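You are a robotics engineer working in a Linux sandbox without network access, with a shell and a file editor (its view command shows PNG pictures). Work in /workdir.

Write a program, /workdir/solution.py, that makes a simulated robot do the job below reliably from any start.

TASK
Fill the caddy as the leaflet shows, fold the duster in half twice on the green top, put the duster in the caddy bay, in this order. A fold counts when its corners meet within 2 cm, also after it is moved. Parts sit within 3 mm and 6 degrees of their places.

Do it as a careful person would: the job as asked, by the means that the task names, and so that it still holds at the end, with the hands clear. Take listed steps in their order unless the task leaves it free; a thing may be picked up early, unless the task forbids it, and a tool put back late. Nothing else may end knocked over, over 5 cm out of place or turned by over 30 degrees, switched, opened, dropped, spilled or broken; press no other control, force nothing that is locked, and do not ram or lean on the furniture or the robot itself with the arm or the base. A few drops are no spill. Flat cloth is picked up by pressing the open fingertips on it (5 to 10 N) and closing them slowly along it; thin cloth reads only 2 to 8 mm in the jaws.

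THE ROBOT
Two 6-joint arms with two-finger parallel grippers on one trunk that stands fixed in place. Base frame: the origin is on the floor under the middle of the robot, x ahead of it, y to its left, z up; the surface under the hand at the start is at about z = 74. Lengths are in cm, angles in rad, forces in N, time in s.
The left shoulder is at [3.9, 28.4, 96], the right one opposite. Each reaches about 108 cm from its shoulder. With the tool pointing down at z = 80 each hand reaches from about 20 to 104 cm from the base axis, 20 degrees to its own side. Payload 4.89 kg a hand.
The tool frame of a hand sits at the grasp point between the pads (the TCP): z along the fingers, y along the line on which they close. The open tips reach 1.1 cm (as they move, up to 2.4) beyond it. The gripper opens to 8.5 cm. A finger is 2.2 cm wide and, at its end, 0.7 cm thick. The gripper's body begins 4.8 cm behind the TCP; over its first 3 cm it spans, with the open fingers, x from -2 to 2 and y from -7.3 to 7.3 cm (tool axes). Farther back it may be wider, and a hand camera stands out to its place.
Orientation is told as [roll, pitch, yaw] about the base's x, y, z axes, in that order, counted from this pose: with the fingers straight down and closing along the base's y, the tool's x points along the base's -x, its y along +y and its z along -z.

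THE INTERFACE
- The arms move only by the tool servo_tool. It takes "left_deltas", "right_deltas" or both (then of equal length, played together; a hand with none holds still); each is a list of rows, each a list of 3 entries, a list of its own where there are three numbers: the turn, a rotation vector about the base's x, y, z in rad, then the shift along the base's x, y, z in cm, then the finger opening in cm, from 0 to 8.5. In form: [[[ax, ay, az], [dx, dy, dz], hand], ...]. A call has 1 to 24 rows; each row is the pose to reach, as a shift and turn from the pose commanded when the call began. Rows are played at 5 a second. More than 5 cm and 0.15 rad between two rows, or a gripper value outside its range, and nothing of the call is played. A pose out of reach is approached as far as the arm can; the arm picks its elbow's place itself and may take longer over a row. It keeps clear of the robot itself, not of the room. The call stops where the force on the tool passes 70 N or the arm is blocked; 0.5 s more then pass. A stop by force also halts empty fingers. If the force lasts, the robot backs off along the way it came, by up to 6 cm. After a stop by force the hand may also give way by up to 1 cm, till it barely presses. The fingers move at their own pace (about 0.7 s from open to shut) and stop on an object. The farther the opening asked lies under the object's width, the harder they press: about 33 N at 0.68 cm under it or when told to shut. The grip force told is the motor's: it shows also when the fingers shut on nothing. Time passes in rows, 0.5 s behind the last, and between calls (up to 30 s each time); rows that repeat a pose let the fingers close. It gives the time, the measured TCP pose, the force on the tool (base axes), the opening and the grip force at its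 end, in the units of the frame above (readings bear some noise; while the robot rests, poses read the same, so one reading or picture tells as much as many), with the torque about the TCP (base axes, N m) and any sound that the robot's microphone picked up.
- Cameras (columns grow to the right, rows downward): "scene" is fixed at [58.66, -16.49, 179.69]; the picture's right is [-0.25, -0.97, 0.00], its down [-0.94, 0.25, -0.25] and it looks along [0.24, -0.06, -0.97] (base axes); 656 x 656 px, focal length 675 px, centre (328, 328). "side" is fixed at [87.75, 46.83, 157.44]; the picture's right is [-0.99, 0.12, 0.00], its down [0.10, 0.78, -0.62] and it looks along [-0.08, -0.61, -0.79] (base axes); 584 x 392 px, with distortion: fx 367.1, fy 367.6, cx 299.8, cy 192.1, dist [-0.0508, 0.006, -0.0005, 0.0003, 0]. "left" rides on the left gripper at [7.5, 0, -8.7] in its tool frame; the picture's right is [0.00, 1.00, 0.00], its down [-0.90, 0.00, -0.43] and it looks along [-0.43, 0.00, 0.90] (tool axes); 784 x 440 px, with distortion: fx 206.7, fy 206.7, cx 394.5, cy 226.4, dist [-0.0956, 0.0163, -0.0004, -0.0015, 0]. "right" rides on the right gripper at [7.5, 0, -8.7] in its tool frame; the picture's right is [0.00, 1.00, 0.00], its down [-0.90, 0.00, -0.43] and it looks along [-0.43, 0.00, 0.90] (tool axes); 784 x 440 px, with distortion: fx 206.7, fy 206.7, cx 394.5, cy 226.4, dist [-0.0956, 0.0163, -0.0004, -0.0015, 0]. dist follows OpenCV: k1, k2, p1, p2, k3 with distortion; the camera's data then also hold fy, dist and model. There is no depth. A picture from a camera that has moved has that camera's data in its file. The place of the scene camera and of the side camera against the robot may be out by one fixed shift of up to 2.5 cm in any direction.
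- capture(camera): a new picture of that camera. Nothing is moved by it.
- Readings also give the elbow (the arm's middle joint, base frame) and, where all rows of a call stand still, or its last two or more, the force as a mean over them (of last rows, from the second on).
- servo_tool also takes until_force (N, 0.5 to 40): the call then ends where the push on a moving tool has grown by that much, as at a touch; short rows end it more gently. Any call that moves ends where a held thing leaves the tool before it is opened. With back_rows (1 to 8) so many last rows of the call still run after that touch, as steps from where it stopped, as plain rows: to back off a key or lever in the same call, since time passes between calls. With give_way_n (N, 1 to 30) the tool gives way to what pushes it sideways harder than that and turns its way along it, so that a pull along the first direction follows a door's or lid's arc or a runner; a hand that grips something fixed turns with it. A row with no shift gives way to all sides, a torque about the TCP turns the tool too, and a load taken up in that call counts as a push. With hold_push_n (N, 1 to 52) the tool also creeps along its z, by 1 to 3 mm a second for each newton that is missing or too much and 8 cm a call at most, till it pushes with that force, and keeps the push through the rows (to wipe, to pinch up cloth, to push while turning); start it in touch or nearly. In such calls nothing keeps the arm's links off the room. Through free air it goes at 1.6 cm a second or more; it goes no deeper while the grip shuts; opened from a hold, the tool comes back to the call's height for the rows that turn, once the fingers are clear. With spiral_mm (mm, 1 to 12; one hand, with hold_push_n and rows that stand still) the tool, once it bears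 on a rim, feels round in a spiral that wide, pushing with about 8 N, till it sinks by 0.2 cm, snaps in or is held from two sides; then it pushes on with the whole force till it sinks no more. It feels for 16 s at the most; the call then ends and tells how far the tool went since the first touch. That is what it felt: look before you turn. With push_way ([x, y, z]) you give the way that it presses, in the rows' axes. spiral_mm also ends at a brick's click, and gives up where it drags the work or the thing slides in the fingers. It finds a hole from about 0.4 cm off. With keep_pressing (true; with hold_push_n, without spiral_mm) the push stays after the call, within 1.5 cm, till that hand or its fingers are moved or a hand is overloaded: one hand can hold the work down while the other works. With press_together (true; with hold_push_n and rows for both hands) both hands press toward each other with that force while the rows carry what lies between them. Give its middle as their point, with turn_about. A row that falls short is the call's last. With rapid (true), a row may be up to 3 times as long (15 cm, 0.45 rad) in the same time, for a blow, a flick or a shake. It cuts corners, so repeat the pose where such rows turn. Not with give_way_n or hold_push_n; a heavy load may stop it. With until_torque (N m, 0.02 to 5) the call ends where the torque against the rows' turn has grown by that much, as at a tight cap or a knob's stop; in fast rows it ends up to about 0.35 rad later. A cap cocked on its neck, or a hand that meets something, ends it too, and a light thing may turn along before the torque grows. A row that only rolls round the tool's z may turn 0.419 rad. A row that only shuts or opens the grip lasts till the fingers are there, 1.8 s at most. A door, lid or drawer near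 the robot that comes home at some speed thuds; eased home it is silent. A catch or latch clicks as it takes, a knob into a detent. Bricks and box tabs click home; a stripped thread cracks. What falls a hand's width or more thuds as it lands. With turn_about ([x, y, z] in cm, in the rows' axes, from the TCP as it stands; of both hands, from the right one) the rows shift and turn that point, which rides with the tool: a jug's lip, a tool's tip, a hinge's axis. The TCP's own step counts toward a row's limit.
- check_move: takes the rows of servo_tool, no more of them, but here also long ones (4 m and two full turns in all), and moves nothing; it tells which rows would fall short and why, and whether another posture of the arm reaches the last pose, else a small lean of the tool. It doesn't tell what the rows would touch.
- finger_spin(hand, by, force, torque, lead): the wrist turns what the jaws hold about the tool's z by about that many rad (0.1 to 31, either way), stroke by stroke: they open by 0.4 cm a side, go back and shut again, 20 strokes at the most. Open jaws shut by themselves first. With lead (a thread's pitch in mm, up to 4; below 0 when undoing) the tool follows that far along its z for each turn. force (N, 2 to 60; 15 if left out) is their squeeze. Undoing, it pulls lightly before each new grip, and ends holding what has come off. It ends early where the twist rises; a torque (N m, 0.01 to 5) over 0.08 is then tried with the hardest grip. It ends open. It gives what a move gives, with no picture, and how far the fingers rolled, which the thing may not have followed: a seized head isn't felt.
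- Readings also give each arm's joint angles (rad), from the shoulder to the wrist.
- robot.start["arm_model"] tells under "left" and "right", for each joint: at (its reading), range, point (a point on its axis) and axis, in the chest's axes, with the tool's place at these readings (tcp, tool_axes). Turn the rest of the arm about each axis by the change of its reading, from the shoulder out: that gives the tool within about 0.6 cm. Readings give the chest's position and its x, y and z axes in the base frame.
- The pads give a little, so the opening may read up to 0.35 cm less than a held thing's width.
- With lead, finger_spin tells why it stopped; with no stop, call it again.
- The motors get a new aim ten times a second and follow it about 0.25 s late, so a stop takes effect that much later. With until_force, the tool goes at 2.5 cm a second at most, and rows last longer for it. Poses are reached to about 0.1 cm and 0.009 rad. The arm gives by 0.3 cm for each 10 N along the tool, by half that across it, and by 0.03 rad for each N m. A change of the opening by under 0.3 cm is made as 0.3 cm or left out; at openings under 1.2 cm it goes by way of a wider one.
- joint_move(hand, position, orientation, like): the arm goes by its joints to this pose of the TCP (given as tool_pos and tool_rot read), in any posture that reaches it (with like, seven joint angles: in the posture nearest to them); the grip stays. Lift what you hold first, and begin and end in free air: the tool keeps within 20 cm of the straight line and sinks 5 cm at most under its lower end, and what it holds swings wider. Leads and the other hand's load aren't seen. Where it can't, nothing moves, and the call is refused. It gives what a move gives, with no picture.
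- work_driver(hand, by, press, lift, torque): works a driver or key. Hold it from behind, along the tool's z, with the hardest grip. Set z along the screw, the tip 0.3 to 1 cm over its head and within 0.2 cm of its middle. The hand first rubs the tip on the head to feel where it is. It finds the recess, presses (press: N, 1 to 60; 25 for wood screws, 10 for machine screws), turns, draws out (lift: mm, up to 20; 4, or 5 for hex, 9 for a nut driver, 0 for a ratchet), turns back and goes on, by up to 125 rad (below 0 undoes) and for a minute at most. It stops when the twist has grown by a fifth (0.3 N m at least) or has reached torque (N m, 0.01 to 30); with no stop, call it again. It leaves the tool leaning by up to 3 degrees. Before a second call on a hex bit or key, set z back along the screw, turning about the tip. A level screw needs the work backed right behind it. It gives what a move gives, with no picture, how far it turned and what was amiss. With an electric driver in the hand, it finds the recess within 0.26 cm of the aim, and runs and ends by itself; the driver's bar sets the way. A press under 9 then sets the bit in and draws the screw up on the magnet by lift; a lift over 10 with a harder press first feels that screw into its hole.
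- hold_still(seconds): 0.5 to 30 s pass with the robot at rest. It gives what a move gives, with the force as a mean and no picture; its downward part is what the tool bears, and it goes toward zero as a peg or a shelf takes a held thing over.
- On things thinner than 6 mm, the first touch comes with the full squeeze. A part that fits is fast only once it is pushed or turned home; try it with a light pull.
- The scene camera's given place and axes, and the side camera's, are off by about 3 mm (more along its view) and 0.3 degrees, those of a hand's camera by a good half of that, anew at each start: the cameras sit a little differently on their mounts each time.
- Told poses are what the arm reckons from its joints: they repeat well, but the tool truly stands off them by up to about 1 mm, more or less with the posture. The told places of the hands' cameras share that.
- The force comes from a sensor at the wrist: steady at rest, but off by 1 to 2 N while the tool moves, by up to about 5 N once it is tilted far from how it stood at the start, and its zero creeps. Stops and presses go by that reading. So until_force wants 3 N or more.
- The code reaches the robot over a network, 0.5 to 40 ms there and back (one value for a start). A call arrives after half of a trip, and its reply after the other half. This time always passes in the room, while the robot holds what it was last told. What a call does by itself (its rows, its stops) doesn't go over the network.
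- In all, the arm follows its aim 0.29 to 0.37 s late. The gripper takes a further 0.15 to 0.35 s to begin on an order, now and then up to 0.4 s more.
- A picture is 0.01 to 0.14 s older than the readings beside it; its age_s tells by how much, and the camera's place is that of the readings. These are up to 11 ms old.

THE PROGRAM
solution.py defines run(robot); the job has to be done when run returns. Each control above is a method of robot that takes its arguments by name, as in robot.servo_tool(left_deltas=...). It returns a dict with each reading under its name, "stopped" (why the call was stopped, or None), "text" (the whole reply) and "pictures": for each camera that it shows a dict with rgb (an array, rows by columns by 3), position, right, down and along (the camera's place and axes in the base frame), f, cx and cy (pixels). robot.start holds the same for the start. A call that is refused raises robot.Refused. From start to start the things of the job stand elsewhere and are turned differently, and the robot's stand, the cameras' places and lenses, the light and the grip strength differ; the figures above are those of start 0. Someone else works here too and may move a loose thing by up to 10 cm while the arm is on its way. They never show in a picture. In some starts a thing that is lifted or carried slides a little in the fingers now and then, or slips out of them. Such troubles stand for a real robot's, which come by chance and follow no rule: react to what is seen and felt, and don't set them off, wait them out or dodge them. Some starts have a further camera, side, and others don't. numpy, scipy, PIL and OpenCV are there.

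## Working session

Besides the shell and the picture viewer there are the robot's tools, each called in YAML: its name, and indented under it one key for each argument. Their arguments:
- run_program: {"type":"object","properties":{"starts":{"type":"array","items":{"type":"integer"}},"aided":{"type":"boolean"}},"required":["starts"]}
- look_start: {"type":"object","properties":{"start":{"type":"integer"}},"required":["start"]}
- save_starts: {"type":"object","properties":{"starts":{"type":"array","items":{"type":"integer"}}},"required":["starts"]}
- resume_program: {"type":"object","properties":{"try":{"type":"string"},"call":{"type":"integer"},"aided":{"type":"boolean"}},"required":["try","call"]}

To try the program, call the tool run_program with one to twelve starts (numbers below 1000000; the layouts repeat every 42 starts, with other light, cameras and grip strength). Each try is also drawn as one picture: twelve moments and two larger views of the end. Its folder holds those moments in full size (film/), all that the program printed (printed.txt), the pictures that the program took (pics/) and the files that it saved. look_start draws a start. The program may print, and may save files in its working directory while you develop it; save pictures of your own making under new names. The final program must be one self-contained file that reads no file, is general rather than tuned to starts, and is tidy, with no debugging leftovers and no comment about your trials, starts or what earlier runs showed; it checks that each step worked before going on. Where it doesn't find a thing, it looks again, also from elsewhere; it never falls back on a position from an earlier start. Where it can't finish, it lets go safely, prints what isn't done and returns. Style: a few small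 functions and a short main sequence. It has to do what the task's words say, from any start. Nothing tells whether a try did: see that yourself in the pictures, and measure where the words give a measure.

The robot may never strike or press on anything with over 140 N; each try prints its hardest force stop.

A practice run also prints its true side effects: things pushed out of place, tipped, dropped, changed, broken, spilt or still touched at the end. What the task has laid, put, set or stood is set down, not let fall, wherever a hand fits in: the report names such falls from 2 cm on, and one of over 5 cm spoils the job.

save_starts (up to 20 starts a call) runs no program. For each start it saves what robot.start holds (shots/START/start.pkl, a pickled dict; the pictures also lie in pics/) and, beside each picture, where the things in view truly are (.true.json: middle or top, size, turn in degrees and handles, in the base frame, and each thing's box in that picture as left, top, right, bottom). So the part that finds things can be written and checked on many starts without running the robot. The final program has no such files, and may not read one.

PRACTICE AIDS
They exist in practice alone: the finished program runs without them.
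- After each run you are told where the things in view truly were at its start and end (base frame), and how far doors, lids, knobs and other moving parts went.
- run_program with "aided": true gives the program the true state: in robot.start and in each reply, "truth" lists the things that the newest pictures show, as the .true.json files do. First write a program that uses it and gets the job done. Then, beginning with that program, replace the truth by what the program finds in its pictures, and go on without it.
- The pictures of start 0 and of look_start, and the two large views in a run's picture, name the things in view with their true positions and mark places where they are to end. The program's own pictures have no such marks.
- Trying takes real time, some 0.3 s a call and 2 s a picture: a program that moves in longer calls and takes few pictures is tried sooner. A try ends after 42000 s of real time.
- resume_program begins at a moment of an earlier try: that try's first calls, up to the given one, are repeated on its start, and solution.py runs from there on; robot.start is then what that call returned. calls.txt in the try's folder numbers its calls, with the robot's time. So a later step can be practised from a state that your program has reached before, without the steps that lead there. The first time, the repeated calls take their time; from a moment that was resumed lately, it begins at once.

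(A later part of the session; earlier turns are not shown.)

```bash
cd /workdir && cat src/2_see.py
```

```text
# ---------------------------------------------------------------- seeing

# The shades that each colour takes in plain light, in glare and in the light that the caddy throws back: brightness,
# red over green and blue over green (logarithms, less the green top's), and how far the two ratios stray.
COLOURS = {
    'cyan': [(-0.3, -1.0, 0.46, 0.25), (0.15, -0.42, 0.42, 0.08)],
    'magenta': [(-0.2, 1.25, 0.7, 0.17), (0.2, 0.92, 0.5, 0.08)],
    'yellow': [(-0.05, 0.34, -1.1, 0.2), (0.4, 0.26, -0.5, 0.08)],
    'red': [(-0.5, 1.2, 0.06, 0.14), (0.0, 0.98, 0.12, 0.07)],
    'brown': [(-0.8, 0.53, -0.11, 0.07), (-0.25, 0.5, -0.05, 0.07)],
    'black': [(-0.9, 0.15, 0.14, 0.08), (-0.65, 0.22, 0.15, 0.025), (-1.2, 0.35, -0.02, 0.06)],
    'lens': [(-1.3, -0.05, 0.29, 0.06), (-0.5, -0.03, 0.28, 0.06), (0.4, 0.1, 0.2, 0.04)],
    'steel': [(-0.6, 0.0, 0.0, 0.08), (-0.8, 0.42, -0.04, 0.06)],    # as it mirrors the top and the caddy
    'grey': [(-0.1, 0.13, 0.12, 0.05)], 'white': [(0.2, 0.19, 0.09, 0.05)], 'lid': [(-0.65, 0.21, 0.15, 0.05)],
    'green': [(-0.7, -0.58, -0.3, 0.15)], 'purple': [(-0.7, 0.43, 0.7, 0.12)],
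    'orange': [(-0.3, 0.76, -0.34, 0.11)], 'wood': [(-0.1, 0.44, -0.16, 0.07)]}
LAYER = {colour: k + 1 for k, colour in enumerate(COLOURS)}
CLEAR_ROWS = 248    # the fingers hide the rest of a hand camera's picture
CIRCLE = toward(np.linspace(0, 2 * np.pi, 24, endpoint=False))


class View:
    """A hand camera's picture, freed of distortion and sorted by colour."""

    def __init__(self, picture):
        self.lens = np.array([[picture['f'], 0, picture['cx']], [0, picture['fy'], picture['cy']], [0, 0, 1]])
        self.place = picture['position']
        self.axes = np.array([picture['right'], picture['down'], picture['along']])
        rgb = cv2.undistort(picture['rgb'], self.lens, np.asarray(picture['dist']))[:CLEAR_ROWS]
        light = np.log(cv2.GaussianBlur(rgb.astype(np.float32), (0, 0), 0.7) + 12)
        shade = light @ np.float32([[1 / 3, 1, 0], [1 / 3, -1, -1], [1 / 3, 0, 1]])
        greenish = (shade[..., 1] + shade[..., 2] < -0.24) & (shade[..., 1] < -0.04) & (shade[..., 2] < 0.08)
        self.shade = shade - np.median(shade[greenish] if greenish.any() else shade[0], 0)
        self.likeness = np.zeros((len(LAYER) + 1, *rgb.shape[:2]), np.float32)
        self.sort_by_colour()

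    def sort_by_colour(self):
        """From -1 to 1: how much each pixel looks like each colour rather than like the top or anything else."""
        for colour, shades in COLOURS.items():
            limit = np.minimum(3, self.away_from(*COLOURS['wood'])) if colour == 'brown' else 3
            votes = [np.minimum(limit - self.away_from(shade), 4 * self.share_of(shade) - 2) for shade in shades]
            self.likeness[LAYER[colour]] = np.clip(np.max(votes, 0), -1, 1)
        self.likeness[LAYER['wood']] = self.like_any(['wood', 'orange'])    # the duster may cover it
        mirrored = np.minimum(self.like_any(['steel']), 0.2)
        self.likeness[LAYER['steel']] = np.maximum(mirrored, self.like_any(['grey', 'white']))

    def away_from(self, shade):
        return length((self.shade - np.float32(shade[:3])) / np.float32([0.3, shade[3], shade[3]]))

    def share_of(self, shade):
        """A shade's share in each pixel, if the rest is the top's."""
        weighted = np.float32([0.15 ** 2, 1, 1]) * np.float32(shade[:3])
        return self.shade @ weighted / (weighted @ np.float32(shade[:3]))

    def like_any(self, colours):
        return self.likeness[[LAYER[colour] for colour in colours]].max(0)

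    def remounted(self, error):
        """The view with its camera shifted and turned in its own axes."""
        view = copy(self)
        view.place = self.place + error[:3] @ self.axes
        view.axes = Rot.from_rotvec(error[3:]).as_matrix() @ self.axes
        return view

    def pixels(self, points):
        seen = (points - self.place) @ self.axes.T @ self.lens.T
        return seen[..., :2] / np.maximum(seen[..., 2:], 1.0)

    def shows(self, points):
        """Whether all the points are well inside the picture."""
        pixels = self.pixels(points)
        return np.all((pixels > 4) & (pixels < np.subtract(self.shade.shape[1::-1], 5)))

    def points(self, pixels, height):
        rays = np.c_[pixels, np.ones(len(pixels))] @ np.linalg.inv(self.lens).T @ self.axes
        return self.place + rays * (TOP + height - self.place[2]) / np.minimum(rays[:, 2:], -0.01)

    def patches(self, colours, height, least=1.5, most=90):
        """The places of patches of these colours and such an area, supposing that they are at this height."""
        _, _, stats, middles = cv2.connectedComponentsWithStats(np.uint8(self.like_any(colours) > 0))
        places, sizes = self.points(middles[1:], height), stats[1:, cv2.CC_STAT_AREA]
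        areas = sizes * ((places - self.place) @ self.axes[2] / self.lens[0, 0]) ** 2
        return places[(sizes > 8) & (areas > least) & (areas < most) & (length(places - self.place) < 65)]

    def outline(self, likeness, height):
        """The border of the largest patch: points 0.25 apart, anticlockwise from above. None if it is small."""
        mask = cv2.resize(likeness, None, fx=2, fy=2) > 0
        borders = cv2.findContours(mask.astype(np.uint8), cv2.RETR_EXTERNAL, cv2.CHAIN_APPROX_NONE)[0]
        if max(map(cv2.contourArea, borders), default=0) < 4000:
            return None
        border = self.points(max(borders, key=cv2.contourArea)[:, 0] / 2 - 0.25, height)[:, :2]
        border = gaussian_filter1d(border, 2, axis=0, mode='wrap')[::1 if area_of(border) > 0 else -1]
        along = np.r_[0, np.cumsum(length(np.diff(border, axis=0)))]
        return np.stack([np.interp(np.arange(0, along[-1], 0.25), along, values) for values in border.T], 1)

    def duster(self, height=0.2):
        redder_than_wood = 6 * (self.shade[..., 1] - 0.57)
        return self.outline(np.minimum(self.likeness[LAYER['orange']], redder_than_wood), height)

    def ignore(self, ring):
        """Makes the pixels between two rows of points count for no colour and against none."""
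        mask = np.zeros(self.shade.shape[:2], np.uint8)
        cv2.fillPoly(mask, np.int32(self.pixels(ring) * 16), 1, cv2.LINE_8, 4)
        self.likeness[:, mask > 0] = 0

    def match(self, pieces):
        """Paints convex pieces, (points, colour), over the picture; gives their summed likeness and their area."""
        drawn = [(self.pixels(points), colour) for points, colour in pieces]
        extent = np.vstack([uv for uv, _ in drawn])
        (u0, v0), (u1, v1) = np.clip([extent.min(0), extent.max(0) + 2], 0, self.shade.shape[1::-1]).astype(int)
        layers = np.zeros((1, v1 - v0, u1 - u0), np.uint8)
        if not layers.size:
            return np.zeros(2)
        for uv, colour in drawn:
            cv2.fillConvexPoly(layers[0], cv2.convexHull(np.int32((uv - [u0, v0]) * 16)), LAYER[colour], cv2.LINE_8, 4)
        return np.array([np.take_along_axis(self.likeness[:, v0:v1, u0:u1], layers, 0).sum(), np.count_nonzero(layers)])


def area_of(outline):
    return cross2(outline, np.roll(outline, -1, 0)).sum() / 2


def best_near(score, start, steps):
    """The numbers near `start` that score highest."""
    shift = np.zeros(len(start))
    for size in (1, 0.3):
        options = dict(initial_simplex=np.vstack([shift, shift + size * np.eye(len(start))]), xatol=0.02, fatol=np.inf)
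        shift = minimize(lambda p: -score(start + p * steps), shift, method='Nelder-Mead', options=options).x
    return start + shift * steps


def front_edge(view):
    """How far ahead the green top begins."""
    border = view.outline(0.09 - length(view.shade[..., 1:]), 0)
    if border is None:
        raise Stuck('the green top was not found')
    x = border[abs(border[:, 1] - view.place[1]) < 14, 0]
    return np.median(x[x < np.percentile(x, 5) + 1])


# ---------------------------------------------------------------- the caddy and its parts

# hole: in the caddy's axes; width: in the jaws; grip: the fingertips' height over its foot;
# bands: (height, radius, colour) from the foot up; face: (radius, colour) of a disc on its top
Part = namedtuple('Part', 'name hole width grip bands face', defaults=[None])
Spot = namedtuple('Spot', 'foot axis')


def ink_pot(colour, x, face=None):
    bands = (0, 1.6, 'steel'), (0.4, 1.6, colour), (4.2, 1.6, colour)
    return Part(colour + ' ink pot', (x, -7.2), 3.2, 2.3, bands, face)


PARTS = [   # in the leaflet's order
    ink_pot('cyan', -7.8), ink_pot('magenta', -2.6), ink_pot('yellow', 2.6), ink_pot('black', 7.8, (1.3, 'lid')),
    Part('magnifier', (-8.3, -13.5), 4.0, 2.1,
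         ((0, 2, 'grey'), (1.8, 2, 'black'), (3.4, 1.97, 'black'), (3.5, 1.65, 'black'), (4.8, 1.65, 'black')),
         (1.1, 'lens')),
    Part('dropper bottle', (-3.5, -13.5), 2.6, 2.3,
         ((0, 1.3, 'white'), (1.6, 1.3, 'green'), (3.3, 1.3, 'white'), (4, 1.3, 'white'), (4.6, 0.78, 'green'),
          (6, 0.78, 'green'), (7, 0.3, 'green'))),
    Part('dabber', (0.3, -13.5), 1.7, 2.6,
         tuple((z, r, 'brown') for z, r in ((0, 1.1), (1.4, 1.1), (1.5, 0.65), (3.9, 0.65), (4, 0.85), (5.2, 0.85)))),
    Part('crayon', (3.9, -13.5), 1.6, 2.1, tuple((z, r, 'purple') for z, r in ((0, 0.78), (3.6, 0.78), (4.6, 0.3)))),
    Part('stamp', (8.4, -13.5), 2.5, 2.6,
         tuple((z, r, 'red') for z, r in ((0, 1.8), (1.5, 1.8), (1.6, 0.75), (3.4, 0.75), (3.5, 1.25), (5, 1.25))))]
LOOK_ALIKE = {PARTS[3]: PARTS[4], PARTS[4]: PARTS[3]}
CADDY_CORNERS = [(x, y) for x in (-11, 11) for y in (-17, 17)]
CADDY_WALLS = [*product(np.linspace(-10.6, 10.6, 30), (-16.6, -4.4, 16.6)),
               *product((-10.6, 10.6), np.linspace(-16.6, 16.6, 46))]
BAY, BAY_SIDE = (0, 6.1), 20.2
FLOOR, RIM = 0.8, 2.2       # heights in the caddy


def tall(part):
    return part.bands[-1][0]


def middle(part, spot):
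    return spot.foot + spot.axis * tall(part) / 2


def stands(spot):
    return spot.axis[2] > 0.96


def on_its_head(spot):
    return spot.axis[2] < -0.9


def in_hole(spot):
    return spot.foot[2] == TOP + FLOOR


def on_caddy(caddy, xy):
    """A place given in the caddy's own axes; the caddy is (x, y, turn)."""
    return caddy[:2] + turned(xy, caddy[2])


def off_caddy(caddy, xy):
    """How far places lie outside the caddy."""
    return length(np.maximum(abs(turned(xy - caddy[:2], -caddy[2])) - CADDY_CORNERS[-1], 0))


def ground(caddy, xy):
    """The height of the top, the bay's floor or the rest of the caddy, whichever is at a place."""
    if abs(turned(xy - caddy[:2], -caddy[2]) - BAY).max() < BAY_SIDE / 2:
        return FLOOR + 0.01
    return 0 if off_caddy(caddy, xy) else RIM


def level(xy, height):
    return np.c_[xy, np.full(len(xy), TOP + height)]


def match_caddy(views, caddy, grow=0.0):
    corners = on_caddy(caddy, CADDY_CORNERS + grow * np.sign(CADDY_CORNERS))
    pieces = [(np.vstack([level(corners, height) for height in (0, RIM)]), 'wood')]
    for pot in PARTS[:4]:
        for radius, colour in ((2.2, pot.bands[1][2]), (1.65, 'wood')):
            pieces.append((level(on_caddy(caddy, pot.hole + radius * CIRCLE), RIM), colour))
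    return sum(view.match(pieces) for view in views)


def find_caddy(views, last=None):
    """The caddy, within a push of where it was last, if it has been seen before. None if it isn't in view."""
    def score(caddy):
        return match_caddy(views, caddy)[0]

    def contrast(caddy):
        return 2 * score(caddy) - match_caddy(views, caddy, 4)[0]

    def possible(caddy):
        return last is None or (length(caddy[:2] - last[:2]) < 14 and abs(caddy[2] - last[2]) < 0.9)
    turns = angle_of(CIRCLE) + (0 if last is None else last[2])
    rings = [np.r_[place[:2] - turned(pot.hole, turn), turn] for view in views for pot in PARTS[:3]
             for place in view.patches([pot.bands[1][2]], RIM) for turn in turns]
    woods = [np.r_[place[:2], turn] for view in views for place in view.patches(['wood'], RIM, 150, 1500)
             for turn in turns]
    guesses = sorted(filter(possible, rings + woods), key=contrast)[-2:]
    guesses += [guess + [0, 0, np.pi] for guess in guesses] if last is None else [last]
    fits = [best_near(score, guess, [0.6, 0.6, 0.04]) for guess in guesses]
    caddy = max(filter(possible, fits), key=contrast, default=None)
    if caddy is None:
        return None
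    likeness, area = match_caddy(views, caddy)
    log('   caddy?', caddy, likeness / max(area, 1), area) if likeness < 0.3 * area or area < 8000 else None
    needed = 0.45 if last is None else 0.2  # later on, its parts hide much of it
    return caddy if area > 5000 and min(likeness, contrast(caddy) / 2) > needed * area else None


def mounting_error(views, caddy):
    """The camera's shift and turn that make views from different sides agree about the caddy."""
    usual = np.repeat([0.15, 0.003], 3)

    def score(p):
        return match_caddy([view.remounted(p[:6]) for view in views], p[6:])[0] - 5 * np.sum((p[:6] / usual) ** 2)
    return best_near(score, np.r_[np.zeros(6), caddy], np.r_[usual, 0.15, 0.15, 0.005])[:6]


def match_part(views, part, spot, grow=0.0):
    across = unit(np.cross(spot.axis, [0.6, 0.7, 0.1]))
    ring = CIRCLE @ [across, np.cross(spot.axis, across)]
    ends = grow * np.linspace(-1, 1, len(part.bands))
    hidden = RIM - FLOOR if in_hole(spot) else 0
    rims = [spot.foot + (max(z, hidden) + end) * spot.axis + (radius + grow) * ring
            for (z, radius, _), end in zip(part.bands, ends)]
    pieces = [(np.vstack(rims[k:k + 2]), band[2]) for k, band in enumerate(part.bands[:-1])]
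    if part.face:
        pieces.append((spot.foot + tall(part) * spot.axis + part.face[0] * ring, part.face[1]))
    centre = middle(part, spot)
    return sum(view.match(pieces if (view.place - centre) @ spot.axis > 0 else pieces[::-1]) for view in views)


def quality(views, part, spot):
    """Near 1 where the part's colours fill its outline, up to its top, and end there."""
    (inner, inner_area), (outer, area) = (match_part(views, part, spot, grow) for grow in (0, 0.7))
    top, top_area = match_part(views, part._replace(bands=part.bands[-2:]), spot)
    topped = (top + inner / 30 - 10) / (top_area + inner_area / 30 + 10)    # the rest stands in for an unseen top
    return (2 * inner - outer) / (area + 100) + min(0, topped + (0.7 if on_its_head(spot) else 0.1))


def fit_upright(views, part, xy, height):
    def spot(p):
        return Spot(np.r_[p, TOP + height], UP)
    return spot(best_near(lambda p: match_part(views, part, spot(p))[0], xy, [0.5, 0.5]))


def fit_lying(views, part, xy, height):
    def spot(p):
        axis = np.r_[toward(p[2]), 0]
        return Spot(np.r_[p[:2], TOP + height + part.bands[0][1]] - axis * tall(part) / 2, axis)

    def score(p):
        return match_part(views, part, spot(p))[0]
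    return spot(best_near(score, max((np.r_[xy, way] for way in angle_of(CIRCLE)), key=score), [0.5, 0.5, 0.3]))


def fit_freely(views, part, guess):
    sideways = np.linalg.svd([guess.axis])[2][1:]

    def spot(p):
        axis = unit(guess.axis + p[3:] @ sideways)
        return Spot(p[:3] - axis * tall(part) / 2, axis)
    start = np.r_[middle(part, guess), 0, 0]
    return spot(best_near(lambda p: match_part(views, part, spot(p))[0], start, [0.5, 0.5, 1, 0.3, 0.3]))


def fit_in_hole(views, part, foot):
    """A part whose foot is in its hole: upright, unless it is clearly wedged aslant."""
    slope = best_near(lambda p: match_part(views, part, Spot(foot, unit(np.r_[p, 1])))[0], np.zeros(2), [0.1, 0.1])
    log('   aslant', np.degrees(slope)) if length(slope) > 0.09 else None
    return Spot(foot, unit(np.r_[slope, 1]) if length(slope) > 0.11 else UP)


def rated_fits(views, part, caddy, may_be_at):
    """How a part may stand or lie at places that pass the test: pairs of a rating and a spot, the best first."""
    for view, pot in product(views, PARTS[:4]):
        view.ignore(np.array([level(on_caddy(caddy, pot.hole + radius * CIRCLE), RIM) for radius in (1.65, 2.3)]))
    colours = sorted({piece[-1] for piece in (*part.bands, part.face) if piece} - {'steel'})
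    palettes = sorted({tuple(colours), *zip(colours)})      # together and singly, as one may run into the leaflet
    seated = Spot(np.r_[on_caddy(caddy, part.hole), TOP + FLOOR], UP)

    def rating(spot):
        centre = middle(part, spot)
        height = centre[2] - TOP
        sunk = max(0, abs(spot.axis[2]) * tall(part) / 2 - height)
        lies = abs(spot.axis[2]) < 0.2 and abs(height - ground(caddy, centre[:2]) - part.bands[0][1]) < 0.4
        likely = 0.08 * (spot.axis is UP or lies) + 0.07 * (spot is seated) - 0.15 * on_its_head(spot) - 0.1 * sunk
        return quality(views, part, spot) + likely
    fits = []
    for height, axes in ((2.5, [UP, -UP]), (part.bands[0][1], np.c_[CIRCLE, np.zeros(24)][::2])):
        guesses = [max((Spot(place - axis * tall(part) / 2, axis) for axis in axes), key=rating)
                   for view, palette in product(views, palettes)
                   for place in view.patches(palette, height) if may_be_at(place[:2])]
        fits += [fit_freely(views, part, guess) for guess in sorted(guesses, key=rating)[-4 * len(palettes):]]
    for spot in sorted(fits, key=rating)[-2:]:
        place = middle(part, spot)[:2]
        fits += [fit(views, part, place, ground(caddy, place)) for fit in (fit_upright, fit_lying)]
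        fits.append(fit_freely(views, part, Spot(spot.foot + tall(part) * spot.axis, -spot.axis)))
    fits = [spot for spot in fits + [seated] if may_be_at(middle(part, spot)[:2]) and abs(spot.foot[2] - TOP - 3) < 6]
    keep_fit(part, [(rating(spot), spot) for spot in fits], None if len(views) > 2 else 1)  #D
    if may_be_at(seated.foot[:2]) and rating(seated) > 0.55:
        fits = [spot for spot in fits if length(middle(part, spot) - middle(part, seated)) < 4]
    return [(rating(spot), spot) for spot in sorted(fits, key=rating, reverse=True)]


def find_part(views, part, caddy, may_be_at, twin, needed):
    """The part's best spot, of those with the needed rating that its twin doesn't fit better. None if there is none."""
    rivals = rated_fits(views, twin, caddy, may_be_at) if twin else []
    for rating, spot in rated_fits(views, part, caddy, may_be_at):
        beaten = any(other > rating and length(middle(twin, rival) - middle(part, spot)) < 3 for other, rival in rivals)
        if rating > needed and not beaten:
            return fit_in_hole(views, part, spot.foot) if in_hole(spot) else spot
    return None
```

```bash
cd /workdir && cat src/3_fill.py
```

```text
class Bench:
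    """What has been seen of the workplace."""
    front = caddy = lane = duster = None

    def __init__(self):
        self.spots = {}

    def hole(self, part):
        return on_caddy(self.caddy, part.hole)

    def see_caddy(self, views):
        caddy = find_caddy(views, self.caddy)
        self.caddy = self.caddy if caddy is None else caddy
        return caddy is not None

    def see_part(self, views, part, near=None, but=()):
        """Seeks a part within a push or a fall from `near`, or else on the whole top `but` for some places."""
        filled = [self.hole(other) for other in PARTS if other != part and self.is_seated(other)]

        def may_be_at(place):
            if any(length(place - hole) < 2 for hole in filled) or any(length(place - empty) < 4 for empty in but):
                return False
            if near is not None:
                return length(place - near[:2]) < 13
            return -2 < place[0] - self.front < 52 and place[1] > self.caddy[1] - 22 and length(place - self.duster) > 8
        twin = None if self.is_seated(LOOK_ALIKE.get(part)) else LOOK_ALIKE.get(part)
        self.spots[part] = find_part(views, part, self.caddy, may_be_at, twin, 0.35 if near is None else 0.52)

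    def is_seated(self, part):
        spot = self.spots.get(part)
        return spot is not None and in_hole(spot) and spot.axis is UP

    def posts(self, without):
        """The other parts, the duster and the caddy's walls as upright cylinders: x, y, radius, top."""
        rows = [(*spot.foot[:2], part.bands[0][1], spot.foot[2] + tall(part)) if stands(spot) else
                (*middle(part, spot)[:2], tall(part) / 2, spot.foot[2] + part.bands[0][1])
                for part, spot in self.spots.items() if spot is not None and part != without]
        walls = [(*xy, 0.4, TOP + RIM) for xy in on_caddy(self.caddy, CADDY_WALLS)]
        return np.array(rows + [(*self.duster, 10, TOP + 3)] + walls)

    def free_place(self, part):
        """A place on the top that both hands reach, as far as may be from everything else."""
        places = np.array([(self.front + dx, y) for dx in range(7, 21, 2) for y in range(-16, 10, 2)])
        places = places[np.all([length(places - BASES[hand][:2]) < 86 for hand in HANDS], 0)]
        posts = self.posts(part)
        from_parts = (length(places[:, None] - posts[:, :2]) - posts[:, 2]).min(1)
        return places[np.argmax(np.minimum(from_parts, off_caddy(self.caddy, places)))]


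def survey(arms, shift):
    """Views of the whole top."""
    views = []
    for hand, stations in (('left', [14]), ('right', [-8, -30, -52])):
        arms.park_other(hand)
        views += [arms.look(hand, pose([74 + shift, y + shift], 28, np.pi / 2)) for y in stations]
    return views


def locate_caddy(arms, bench):
    """Finds the caddy in a survey and sights it from three sides; gives the far and the close views."""
    for shift in (0, 6, -6):
        views = survey(arms, shift)
        bench.caddy = find_caddy(views)
        if bench.caddy is not None:
            block = on_caddy(bench.caddy, (0, -9))
            close = [arms.look('right', pose(block, 12, heading('right', block) + turn)) for turn in (1.3, 0, -1.3)]
            bench.caddy = find_caddy(close)
            if bench.caddy is not None:
                return views, close
    raise Stuck('the caddy was not found')


def get_bearings(arms, bench):
    """Finds the caddy, sets the right camera true by it, and measures the front edge; then finds the rest."""
    views, close = locate_caddy(arms, bench)
    arms.mounting['right'] = mounting_error(close, bench.caddy)
    bench.lane = max(2, on_caddy(bench.caddy, CADDY_CORNERS)[:, 1].max() + 24)
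    bench.front = front_edge(arms.look('right', pose([front_edge(views[1]) + 8, -4], 14)))
    log('bearings', front_edge(views[1]), bench.front, bench.caddy, arms.mounting['right'] * [1, 1, 1, 57, 57, 57])
    bench.duster = np.array([bench.front + 20, bench.caddy[1] + 70])
    see_duster(arms, bench)
    for part in PARTS:
        bench.see_part(views, part)


def look_closely(arms, bench, hand, place, back):
    """Two views of a place, from its left and its right, and so far back from above it."""
    arms.park_other(hand)
    way, farthest = heading(hand, place), bench.front + 42      # beyond that stands the leaflet
    aims = place[:2] + turned([(3 - back, 7), (3 - back, -7)], way)
    stations = [pose([min(x, farthest), y], 12, way, (np.clip((x - farthest) / 20, 0, 0.5), 0)) for x, y in aims]
    stations.sort(key=lambda q: length(q[:2] - arms.at(hand)[:2]))
    if arms.at(hand)[2] > TOP + 20:
        arms.move({hand: moved(stations[0], dz=8)})
    return [arms.look(hand, q) for q in stations]


# ---------------------------------------------------------------- filling the caddy

LEANS = np.radians([0, 10, 20, 30, 40, 50])
Grasp = namedtuple('Grasp', 'room pose lean width')


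def clearance(q, gap, posts):
    """The least distance from a hand, taken as a set of balls, to the posts."""
    balls = [(0, 0, -7.5, 3.2), (0, 0, -14, 4.5), (7.5, 0, -9.5, 2.5)]
    for side in (-1, 1):
        balls += [(x, side * (gap / 2 + 0.35), z, 0.5) for x in (-0.7, 0.7) for z in (1.9, 0.8, -0.3, -1.4)]
        balls += [(0, side * (gap / 2 + 1.2), -2.4, 1.4), (0, side * (gap / 2 + 1.8), -4.8, 1.8)]
    balls = np.array(balls)
    tcp, axes = tool_of(q)
    centres = (tcp + balls[:, :3] @ axes.T)[:, None]
    beside, above = length(centres[..., :2] - posts[:, :2]) - posts[:, 2], centres[..., 2] - posts[:, 3]
    return np.min(np.hypot(np.maximum(beside, 0), np.maximum(above, 0)) - balls[:, 3:])


def best_grasp(hand, xy, height, lean, width, posts, yaws=None, spare=1.6):
    """The roll with most room for a hand whose pads are at `xy` and whose fingertips' lowest edge is at `height`."""
    ahead = heading(hand, xy)
    grasps = [Grasp(-np.inf, None, lean, width)]
    for yaw in ahead + (np.radians(range(-100, 101, 5)) if yaws is None else wrap(np.array(yaws) - ahead)):
        q = pose(xy + np.sin(lean) * toward(yaw), height + 1.1 * abs(np.sin(lean)), yaw, lean * toward(yaw))
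        if in_reach(hand, q) and in_reach(hand, moved(q, dz=8)):
            room = min(clearance(q, width + spare, posts), 1.2) - 0.15 * abs(yaw - ahead) - 0.4 * abs(lean)
            grasps.append(Grasp(room, q, lean, width))
    return max(grasps, key=room_of)


def room_of(grasp):
    return grasp.room


def holds(arms, hand, width):
    return arms.opening(hand) > width - 0.5


def take_part(arms, hand, grasp):
    """Grips a part and lifts it clear of the others."""
    q = grasp.pose
    arms.move({hand: np.r_[q[:2], TOP + 11, q[3:]]}, grip=min(8.5, grasp.width + 1.6))
    if not arms.move({hand: q}, step=1.0, until_force=8):
        arms.lift(hand, 0.3)
    if arms.at(hand)[2] > q[2] + 1.5:
        log('   blocked', arms.at(hand) - q)
        return False
    arms.set_grip([hand], grasp.width - 0.7, 4)
    log('   grip', arms.opening(hand)) if abs(arms.opening(hand) - grasp.width) > 0.2 else None
    return holds(arms, hand, grasp.width) and arms.lift(hand, 8.5)


def lower_part(arms, hand, q):
    """Lowers the held part till it touches; tells whether it came down to the pose."""
    if arms.move({hand: moved(q, dz=2.8)}, step=3, settle=1):
        arms.move({hand: moved(q, dz=-1.2)}, step=0.3, until_force=10)
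    return arms.at(hand)[2] < q[2] + 0.7


def over_hole(bench, part, lean):
    return best_grasp('right', bench.hole(part), FLOOR + part.grip, lean, part.width, bench.posts(part), spare=0.9)


def in_the_open(bench, hand, part, lean):
    return best_grasp(hand, bench.free_place(part), part.grip, lean, part.width, bench.posts(part))


def insert(arms, bench, part, lean):
    """Carries the held part to its hole, sights the caddy once more and sets the part in; tells whether it did."""
    for _ in range(3):
        q, hole = over_hole(bench, part, lean).pose, bench.hole(part)
        if q is None or not arms.move({'right': moved(q, dz=8)}, step=3.5, settle=2):
            break
        if bench.see_caddy([arms.look('right')]) and length(bench.hole(part) - hole) < 1.5:
            q = moved(q, *(bench.hole(part) - hole))
            if not lower_part(arms, 'right', q) and holds(arms, 'right', part.width):
                arms.set_grip(['right'], part.width - 0.7, hold_push_n=12, spiral_mm=4, **DOWNWARD)
                log('   spiral', (arms.at('right') - q)[:3])
            return True
    return False


def plan_standing(bench, hand, part):
    """The grasp of a standing part and, unless it can go straight to its hole, the one that sets it in the open."""
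    spot, posts, free = bench.spots[part], bench.posts(part), bench.free_place(part)
    place = middle(part, spot)[:2]
    picks = [best_grasp(hand, place, spot.foot[2] - TOP + part.grip, lean, part.width, posts) for lean in LEANS]
    pick = max((pick._replace(room=min(pick.room, over_hole(bench, part, pick.lean).room)) for pick in picks),
               key=room_of)
    upright = spot.axis is UP or off_caddy(bench.caddy, place) > 0
    if hand == 'right' and upright and (pick.room > -0.4 or length(place - free) < 3):
        return pick, None
    pick = max(picks, key=room_of)
    return pick, in_the_open(bench, hand, part, pick.lean)


def plan_fallen(bench, hand, part):
    """Grasps that stand a fallen part up by a quarter turn of the hand, or first lay it where there is room."""
    spot, posts, free = bench.spots[part], bench.posts(part), bench.free_place(part)
    centre, radius, along = middle(part, spot), part.bands[0][1], angle_of(spot.axis)
    held, low = spot.foot + (part.grip + 1) * spot.axis, max(0.2, radius - 1.3)

    def upending(xy, yaw):
        return best_grasp(hand, xy, low, -0.87, part.width, posts, [yaw])
    if on_its_head(spot):
        return (best_grasp(hand, centre[:2], low, -0.87, part.width, posts),
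                best_grasp(hand, free, low, 0.7, part.width, posts))
    if upending(held[:2], along).room > -0.5 and centre[2] < TOP + radius + 0.6 and abs(spot.axis[2]) < 0.35:
        return upending(held[:2], along), best_grasp(hand, free, part.grip - 0.3, 0.7, part.width, posts)
    height = max(low, centre[2] - TOP - 1.2)
    pick = max((best_grasp(hand, held[:2], height, lean, part.width, posts, [along, along + np.pi])
                for lean in LEANS), key=room_of)
    by_ends = max((best_grasp(hand, centre[:2], height, lean, tall(part), posts, [along - np.pi / 2, along + np.pi / 2])
                   for lean in LEANS), key=room_of)
    if pick.room < min(-0.1, by_ends.room) and abs(spot.axis[2]) < 0.35:
        pick = by_ends
    if pick.pose is None:
        return pick, None
    rooms = minimum_filter1d([upending(free, way).room for way in angle_of(CIRCLE)], 5, mode='wrap')
    ways = angle_of(CIRCLE)[rooms >= min(rooms.max(), -0.2)]
    return pick, best_grasp(hand, free, low, pick.lean, pick.width, posts, pick.pose[3] - along + ways)


def advance(arms, bench, hand, part):
    """Takes a part to its hole, or to a place and attitude from which it can go there."""
    pick, aside = (plan_standing if stands(bench.spots[part]) else plan_fallen)(bench, hand, part)
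    log('  ', hand, 'pick', *pick, 'aside', aside.pose) if aside is not None else None
    if pick.pose is None or (aside and aside.pose is None):
        return
    caddy_lost = False
    if take_part(arms, hand, pick):
        if aside is None:
            askew = arms.opening(hand) > pick.width + 0.5
            caddy_lost = not askew and not insert(arms, bench, part, pick.lean) and holds(arms, hand, pick.width)
            aside = in_the_open(bench, hand, part, pick.lean) if askew or caddy_lost else None
            log('   BACK', askew, caddy_lost) if aside else None
        if aside and arms.move({hand: moved(aside.pose, dz=10)}, step=3.5):
            lower_part(arms, hand, aside.pose)
    bench.spots[part] = Spot(np.r_[arms.at(hand)[:2], TOP + RIM], UP)
    arms.set_grip([hand], min(8.5, max(pick.width, arms.opening(hand)) + 0.9))
    arms.withdraw([hand])
    if caddy_lost:
        locate_caddy(arms, bench)


def seat(arms, bench, part):
    """Works on a part till it is seen to sit in its hole."""
    in_vain = []
    for attempt in range(24):
        if bench.spots[part] is None:
            bench.see_part(survey(arms, attempt % 3 * 4 - 4), part, but=in_vain)
            in_vain = in_vain if bench.spots[part] else []
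            continue
        place = middle(part, bench.spots[part])
        far = {hand: length(place[:2] - BASES[hand][:2]) for hand in HANDS}
        hand = 'right' if far['right'] < max(far['left'], 98 if stands(bench.spots[part]) else 86) else 'left'
        views = look_closely(arms, bench, hand, place, (0, 3, -3)[attempt // 3 % 3])
        if length(place[:2] - bench.caddy[:2]) < 20:
            bench.see_caddy(views)
        bench.see_part(views, part, place)
        if bench.is_seated(part):
            return
        if bench.spots[part] is None:
            in_vain.append(place[:2])
        elif length(middle(part, bench.spots[part]) - place) < 4:
            advance(arms, bench, hand, part)
    raise Stuck(f'the {part.name} is not in its hole')


def fill_caddy(arms, bench):
    for part in PARTS:
        seat(arms, bench, part)
```

run_program:
  starts: [245,272,228,65]
  aided: true

```text
start 245: the program ran to its end; ended at 1031 s after 506 calls; force stops 0; side effects: none; picture: runs/071_start245/film.png
truly, at the start (base frame, cm): caddy middle [84.9, -48.3, 75.1], turned 43.0 degrees; cyan ink pot middle [97.4, -2.6, 76.1], turned 54.0 degrees; magenta ink pot middle [82.1, -20.1, 76.1], turned 74.0 degrees; yellow ink pot middle [83.3, -13.8, 76.1], turned -60.0 degrees; black ink pot middle [95.5, -18.6, 76.1], turned 156.0 degrees; stand magnifier middle [90.3, -8.9, 76.4], turned 119.0 degrees; dropper bottle middle [76.8, -23.4, 77.5], turned -35.0 degrees; small dabber middle [74.8, -4.9, 76.6], turned -10.0 degrees; round proof stamp middle [103.9, -23.6, 76.5], turned -157.0 degrees; marking crayon middle [88.6, 8.6, 76.3], turned 94.0 degrees; duster middle [75.0, 20.7, 75.9], its own corners [[78.2, 22.1, 74.1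], [84.9, 20.3, 74.9], [69.7, 23.3, 75.4], [70.6, 33.1, 74.1]], 26% lying open; green top top [97.0, -10.0, 74.0], turned -90.0 degrees; caddy bay top [80.7, -43.9, 74.8], turned 43.0 degrees
truly, at the end (base frame, cm): caddy middle [84.9, -48.3, 75.1], turned 43.0 degrees; cyan ink pot middle [84.2, -58.9, 76.9], turned 167.0 degrees; magenta ink pot middle [88.0, -55.4, 76.9], turned 54.0 degrees; yellow ink pot middle [91.8, -51.7, 76.9], turned -80.0 degrees; black ink pot middle [95.6, -48.3, 76.9], turned 148.0 degrees; stand magnifier middle [88.2, -63.8, 77.2], turned 80.0 degrees; dropper bottle middle [91.6, -60.5, 78.3], turned -10.0 degrees; small dabber middle [94.4, -58.0, 77.4], turned 13.0 degrees; round proof stamp middle [100.2, -52.3, 77.3], turned -149.0 degrees; marking crayon middle [97.1, -55.4, 77.1], turned 110.0 degrees; duster middle [79.4, -43.2, 75.2], its own corners [[70.0, -43.8, 75.1], [69.7, -43.9, 74.9], [70.1, -42.8, 75.2], [69.8, -43.2, 75.0]], 28% lying open; green top top [97.0, -10.0, 74.0], turned -90.0 degrees; caddy bay top [80.8, -43.9, 74.8], turned 43.0 degrees

start 272: the program ran to its end; ended at 904 s after 453 calls; force stops 0; side effects: none; picture: runs/071_start272/film.png
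truly, at the start (base frame, cm): caddy middle [72.7, -36.9, 75.1], turned -96.0 degrees; cyan ink pot middle [69.1, -16.8, 76.1], turned 172.0 degrees; magenta ink pot middle [60.6, -17.1, 76.1], turned -160.0 degrees; yellow ink pot middle [76.8, -10.7, 76.1], turned 180.0 degrees; black ink pot middle [88.1, -5.8, 76.1], turned -43.0 degrees; stand magnifier middle [83.0, -15.7, 76.4], turned -67.0 degrees; dropper bottle middle [95.7, -12.1, 77.5], turned 100.0 degrees; small dabber middle [63.4, -11.6, 76.6], turned 69.0 degrees; round proof stamp middle [95.2, -23.4, 76.5], turned 68.0 degrees; marking crayon middle [83.0, -4.9, 76.3], turned -67.0 degrees; duster middle [75.4, 23.6, 75.7], its own corners [[78.5, 21.5, 74.1], [80.2, 11.2, 76.8], [66.9, 30.6, 74.1], [82.1, 33.6, 74.1]], 27% lying open; green top top [87.0, -10.0, 74.0], turned -90.0 degrees; caddy bay top [78.8, -37.5, 74.8], turned -96.0 degrees
truly, at the end (base frame, cm): caddy middle [72.8, -36.6, 75.1], turned -97.0 degrees; cyan ink pot middle [66.5, -27.9, 76.9], turned -165.0 degrees; magenta ink pot middle [65.9, -33.1, 76.9], turned 135.0 degrees; yellow ink pot middle [65.4, -38.2, 76.9], turned 112.0 degrees; black ink pot middle [64.8, -43.4, 76.9], turned 168.0 degrees; stand magnifier middle [60.3, -26.8, 77.2], turned -75.0 degrees; dropper bottle middle [59.8, -31.6, 78.3], turned 151.0 degrees; small dabber middle [59.4, -35.3, 77.4], turned -30.0 degrees; round proof stamp middle [58.5, -43.3, 77.3], turned 58.0 degrees; marking crayon middle [59.0, -38.9, 77.1], turned 176.0 degrees; duster middle [78.4, -36.1, 75.2], its own corners [[72.2, -28.3, 74.9], [72.6, -28.8, 75.4], [72.2, -29.0, 75.3], [72.1, -28.6, 75.0]], 27% lying open; green top top [87.0, -10.0, 74.0],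 turned -90.0 degrees; caddy bay top [78.8, -37.3, 74.8], turned -97.0 degrees

start 228: the program ran to its end; ended at 823 s after 413 calls; force stops 0; side effects: none; picture: runs/071_start228/film.png
truly, at the start (base frame, cm): caddy middle [91.0, -37.6, 75.1], turned -175.0 degrees; cyan ink pot middle [68.6, -16.4, 76.1], turned 66.0 degrees; magenta ink pot middle [79.6, 7.5, 76.1], turned -118.0 degrees; yellow ink pot middle [79.2, -3.9, 76.1], turned 61.0 degrees; black ink pot middle [70.6, -25.2, 76.1], turned -110.0 degrees; stand magnifier middle [85.5, -5.6, 76.4], turned -72.0 degrees; dropper bottle middle [89.7, -14.4, 77.5], turned -82.0 degrees; small dabber middle [71.2, -11.1, 76.6], turned 116.0 degrees; round proof stamp middle [98.9, -13.4, 76.5], turned 129.0 degrees; marking crayon middle [104.8, -9.8, 76.3], turned 101.0 degrees; duster middle [85.6, 31.9, 76.4], its own corners [[88.2, 32.5, 74.1], [94.3, 28.8, 75.0], [77.6, 33.7, 74.1], [84.2, 42.9, 74.1]], 23% lying open; green top top [97.0, -5.0, 74.0], turned -90.0 degrees; caddy bay top [91.5, -43.6, 74.8], turned -175.0 degrees
truly, at the end (base frame, cm): caddy middle [91.0, -37.6, 75.1], turned -175.0 degrees; cyan ink pot middle [98.2, -29.8, 76.9], turned 24.0 degrees; magenta ink pot middle [93.1, -30.2, 76.9], turned -174.0 degrees; yellow ink pot middle [87.8, -30.6, 76.9], turned 7.0 degrees; black ink pot middle [82.7, -31.0, 76.9], turned -141.0 degrees; stand magnifier middle [98.2, -23.4, 77.2], turned -50.0 degrees; dropper bottle middle [93.3, -23.9, 78.3], turned -68.0 degrees; small dabber middle [89.6, -24.2, 77.4], turned 105.0 degrees; round proof stamp middle [81.6, -24.8, 77.3], turned 121.0 degrees; marking crayon middle [86.0, -24.5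, 77.1], turned 93.0 degrees; duster middle [90.4, -42.9, 75.2], its own corners [[83.5, -36.8, 75.5], [83.2, -36.5, 75.1], [82.7, -36.8, 75.0], [83.1, -36.5, 74.9]], 27% lying open; green top top [97.0, -5.0, 74.0], turned -90.0 degrees; caddy bay top [91.5, -43.6, 74.8], turned -175.0 degrees

start 65: the program ran to its end; ended at 629 s after 356 calls; force stops 0; side effects: none; picture: runs/071_start65/film.png
truly, at the start (base frame, cm): caddy middle [82.9, -63.6, 75.1], turned -74.0 degrees; cyan ink pot middle [97.7, -6.3, 76.1], turned 170.0 degrees; magenta ink pot middle [95.2, -37.7, 76.1], turned -138.0 degrees; yellow ink pot middle [87.0, -30.1, 76.1], turned -88.0 degrees; black ink pot middle [93.6, -31.5, 76.1], turned -120.0 degrees; stand magnifier middle [85.9, -5.7, 76.4], turned 4.0 degrees; dropper bottle middle [78.7, -28.9, 77.5], turned -78.0 degrees; small dabber middle [88.4, -44.7, 76.6], turned -38.0 degrees; round proof stamp middle [76.8, -14.7, 76.5], turned 30.0 degrees; marking crayon middle [83.1, -24.6, 76.3], turned -57.0 degrees; duster middle [80.5, 10.4, 76.3], its own corners [[83.7, 12.3, 74.1], [85.7, 2.7, 76.7], [81.3, 15.6, 77.2], [83.3, 21.9, 74.2]], 21% lying open; green top top [97.0, -20.0, 74.0], turned -90.0 degrees; caddy bay top [88.8, -61.9, 74.8], turned -74.0 degrees
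truly, at the end (base frame, cm): caddy middle [83.0, -63.6, 75.1], turned -74.0 degrees; cyan ink pot middle [74.0, -58.1, 76.9], turned 112.0 degrees; magenta ink pot middle [75.4, -62.9, 76.9], turned -166.0 degrees; yellow ink pot middle [76.8, -68.0, 76.9], turned -122.0 degrees; black ink pot middle [78.1, -73.0, 76.9], turned -151.0 degrees; stand magnifier middle [67.8, -59.3, 77.2], turned -39.0 degrees; dropper bottle middle [68.9, -63.9, 78.3], turned -129.0 degrees; small dabber middle [69.3, -67.2, 78.1], turned -96.0 degrees; round proof stamp middle [76.8, -14.7, 76.5], turned 30.0 degrees; marking crayon middle [83.1, -24.6, 76.3], turned -57.0 degrees; duster middle [80.5, 10.4, 76.3], its own corners [[83.7, 12.3, 74.1], [85.7, 2.7, 76.7], [81.3, 15.6, 77.2], [83.3, 21.9, 74.2]], 21% lying open; green top top [97.0, -20.0, 74.0], turned -90.0 degrees; caddy bay top [88.8, -61.9, 74.8], turned -74.0 degrees
Stopped: the dabber is not in its hole. Not done: fill the caddy; fold the duster twice and put it in the bay; check that the parts still sit in their holes
```

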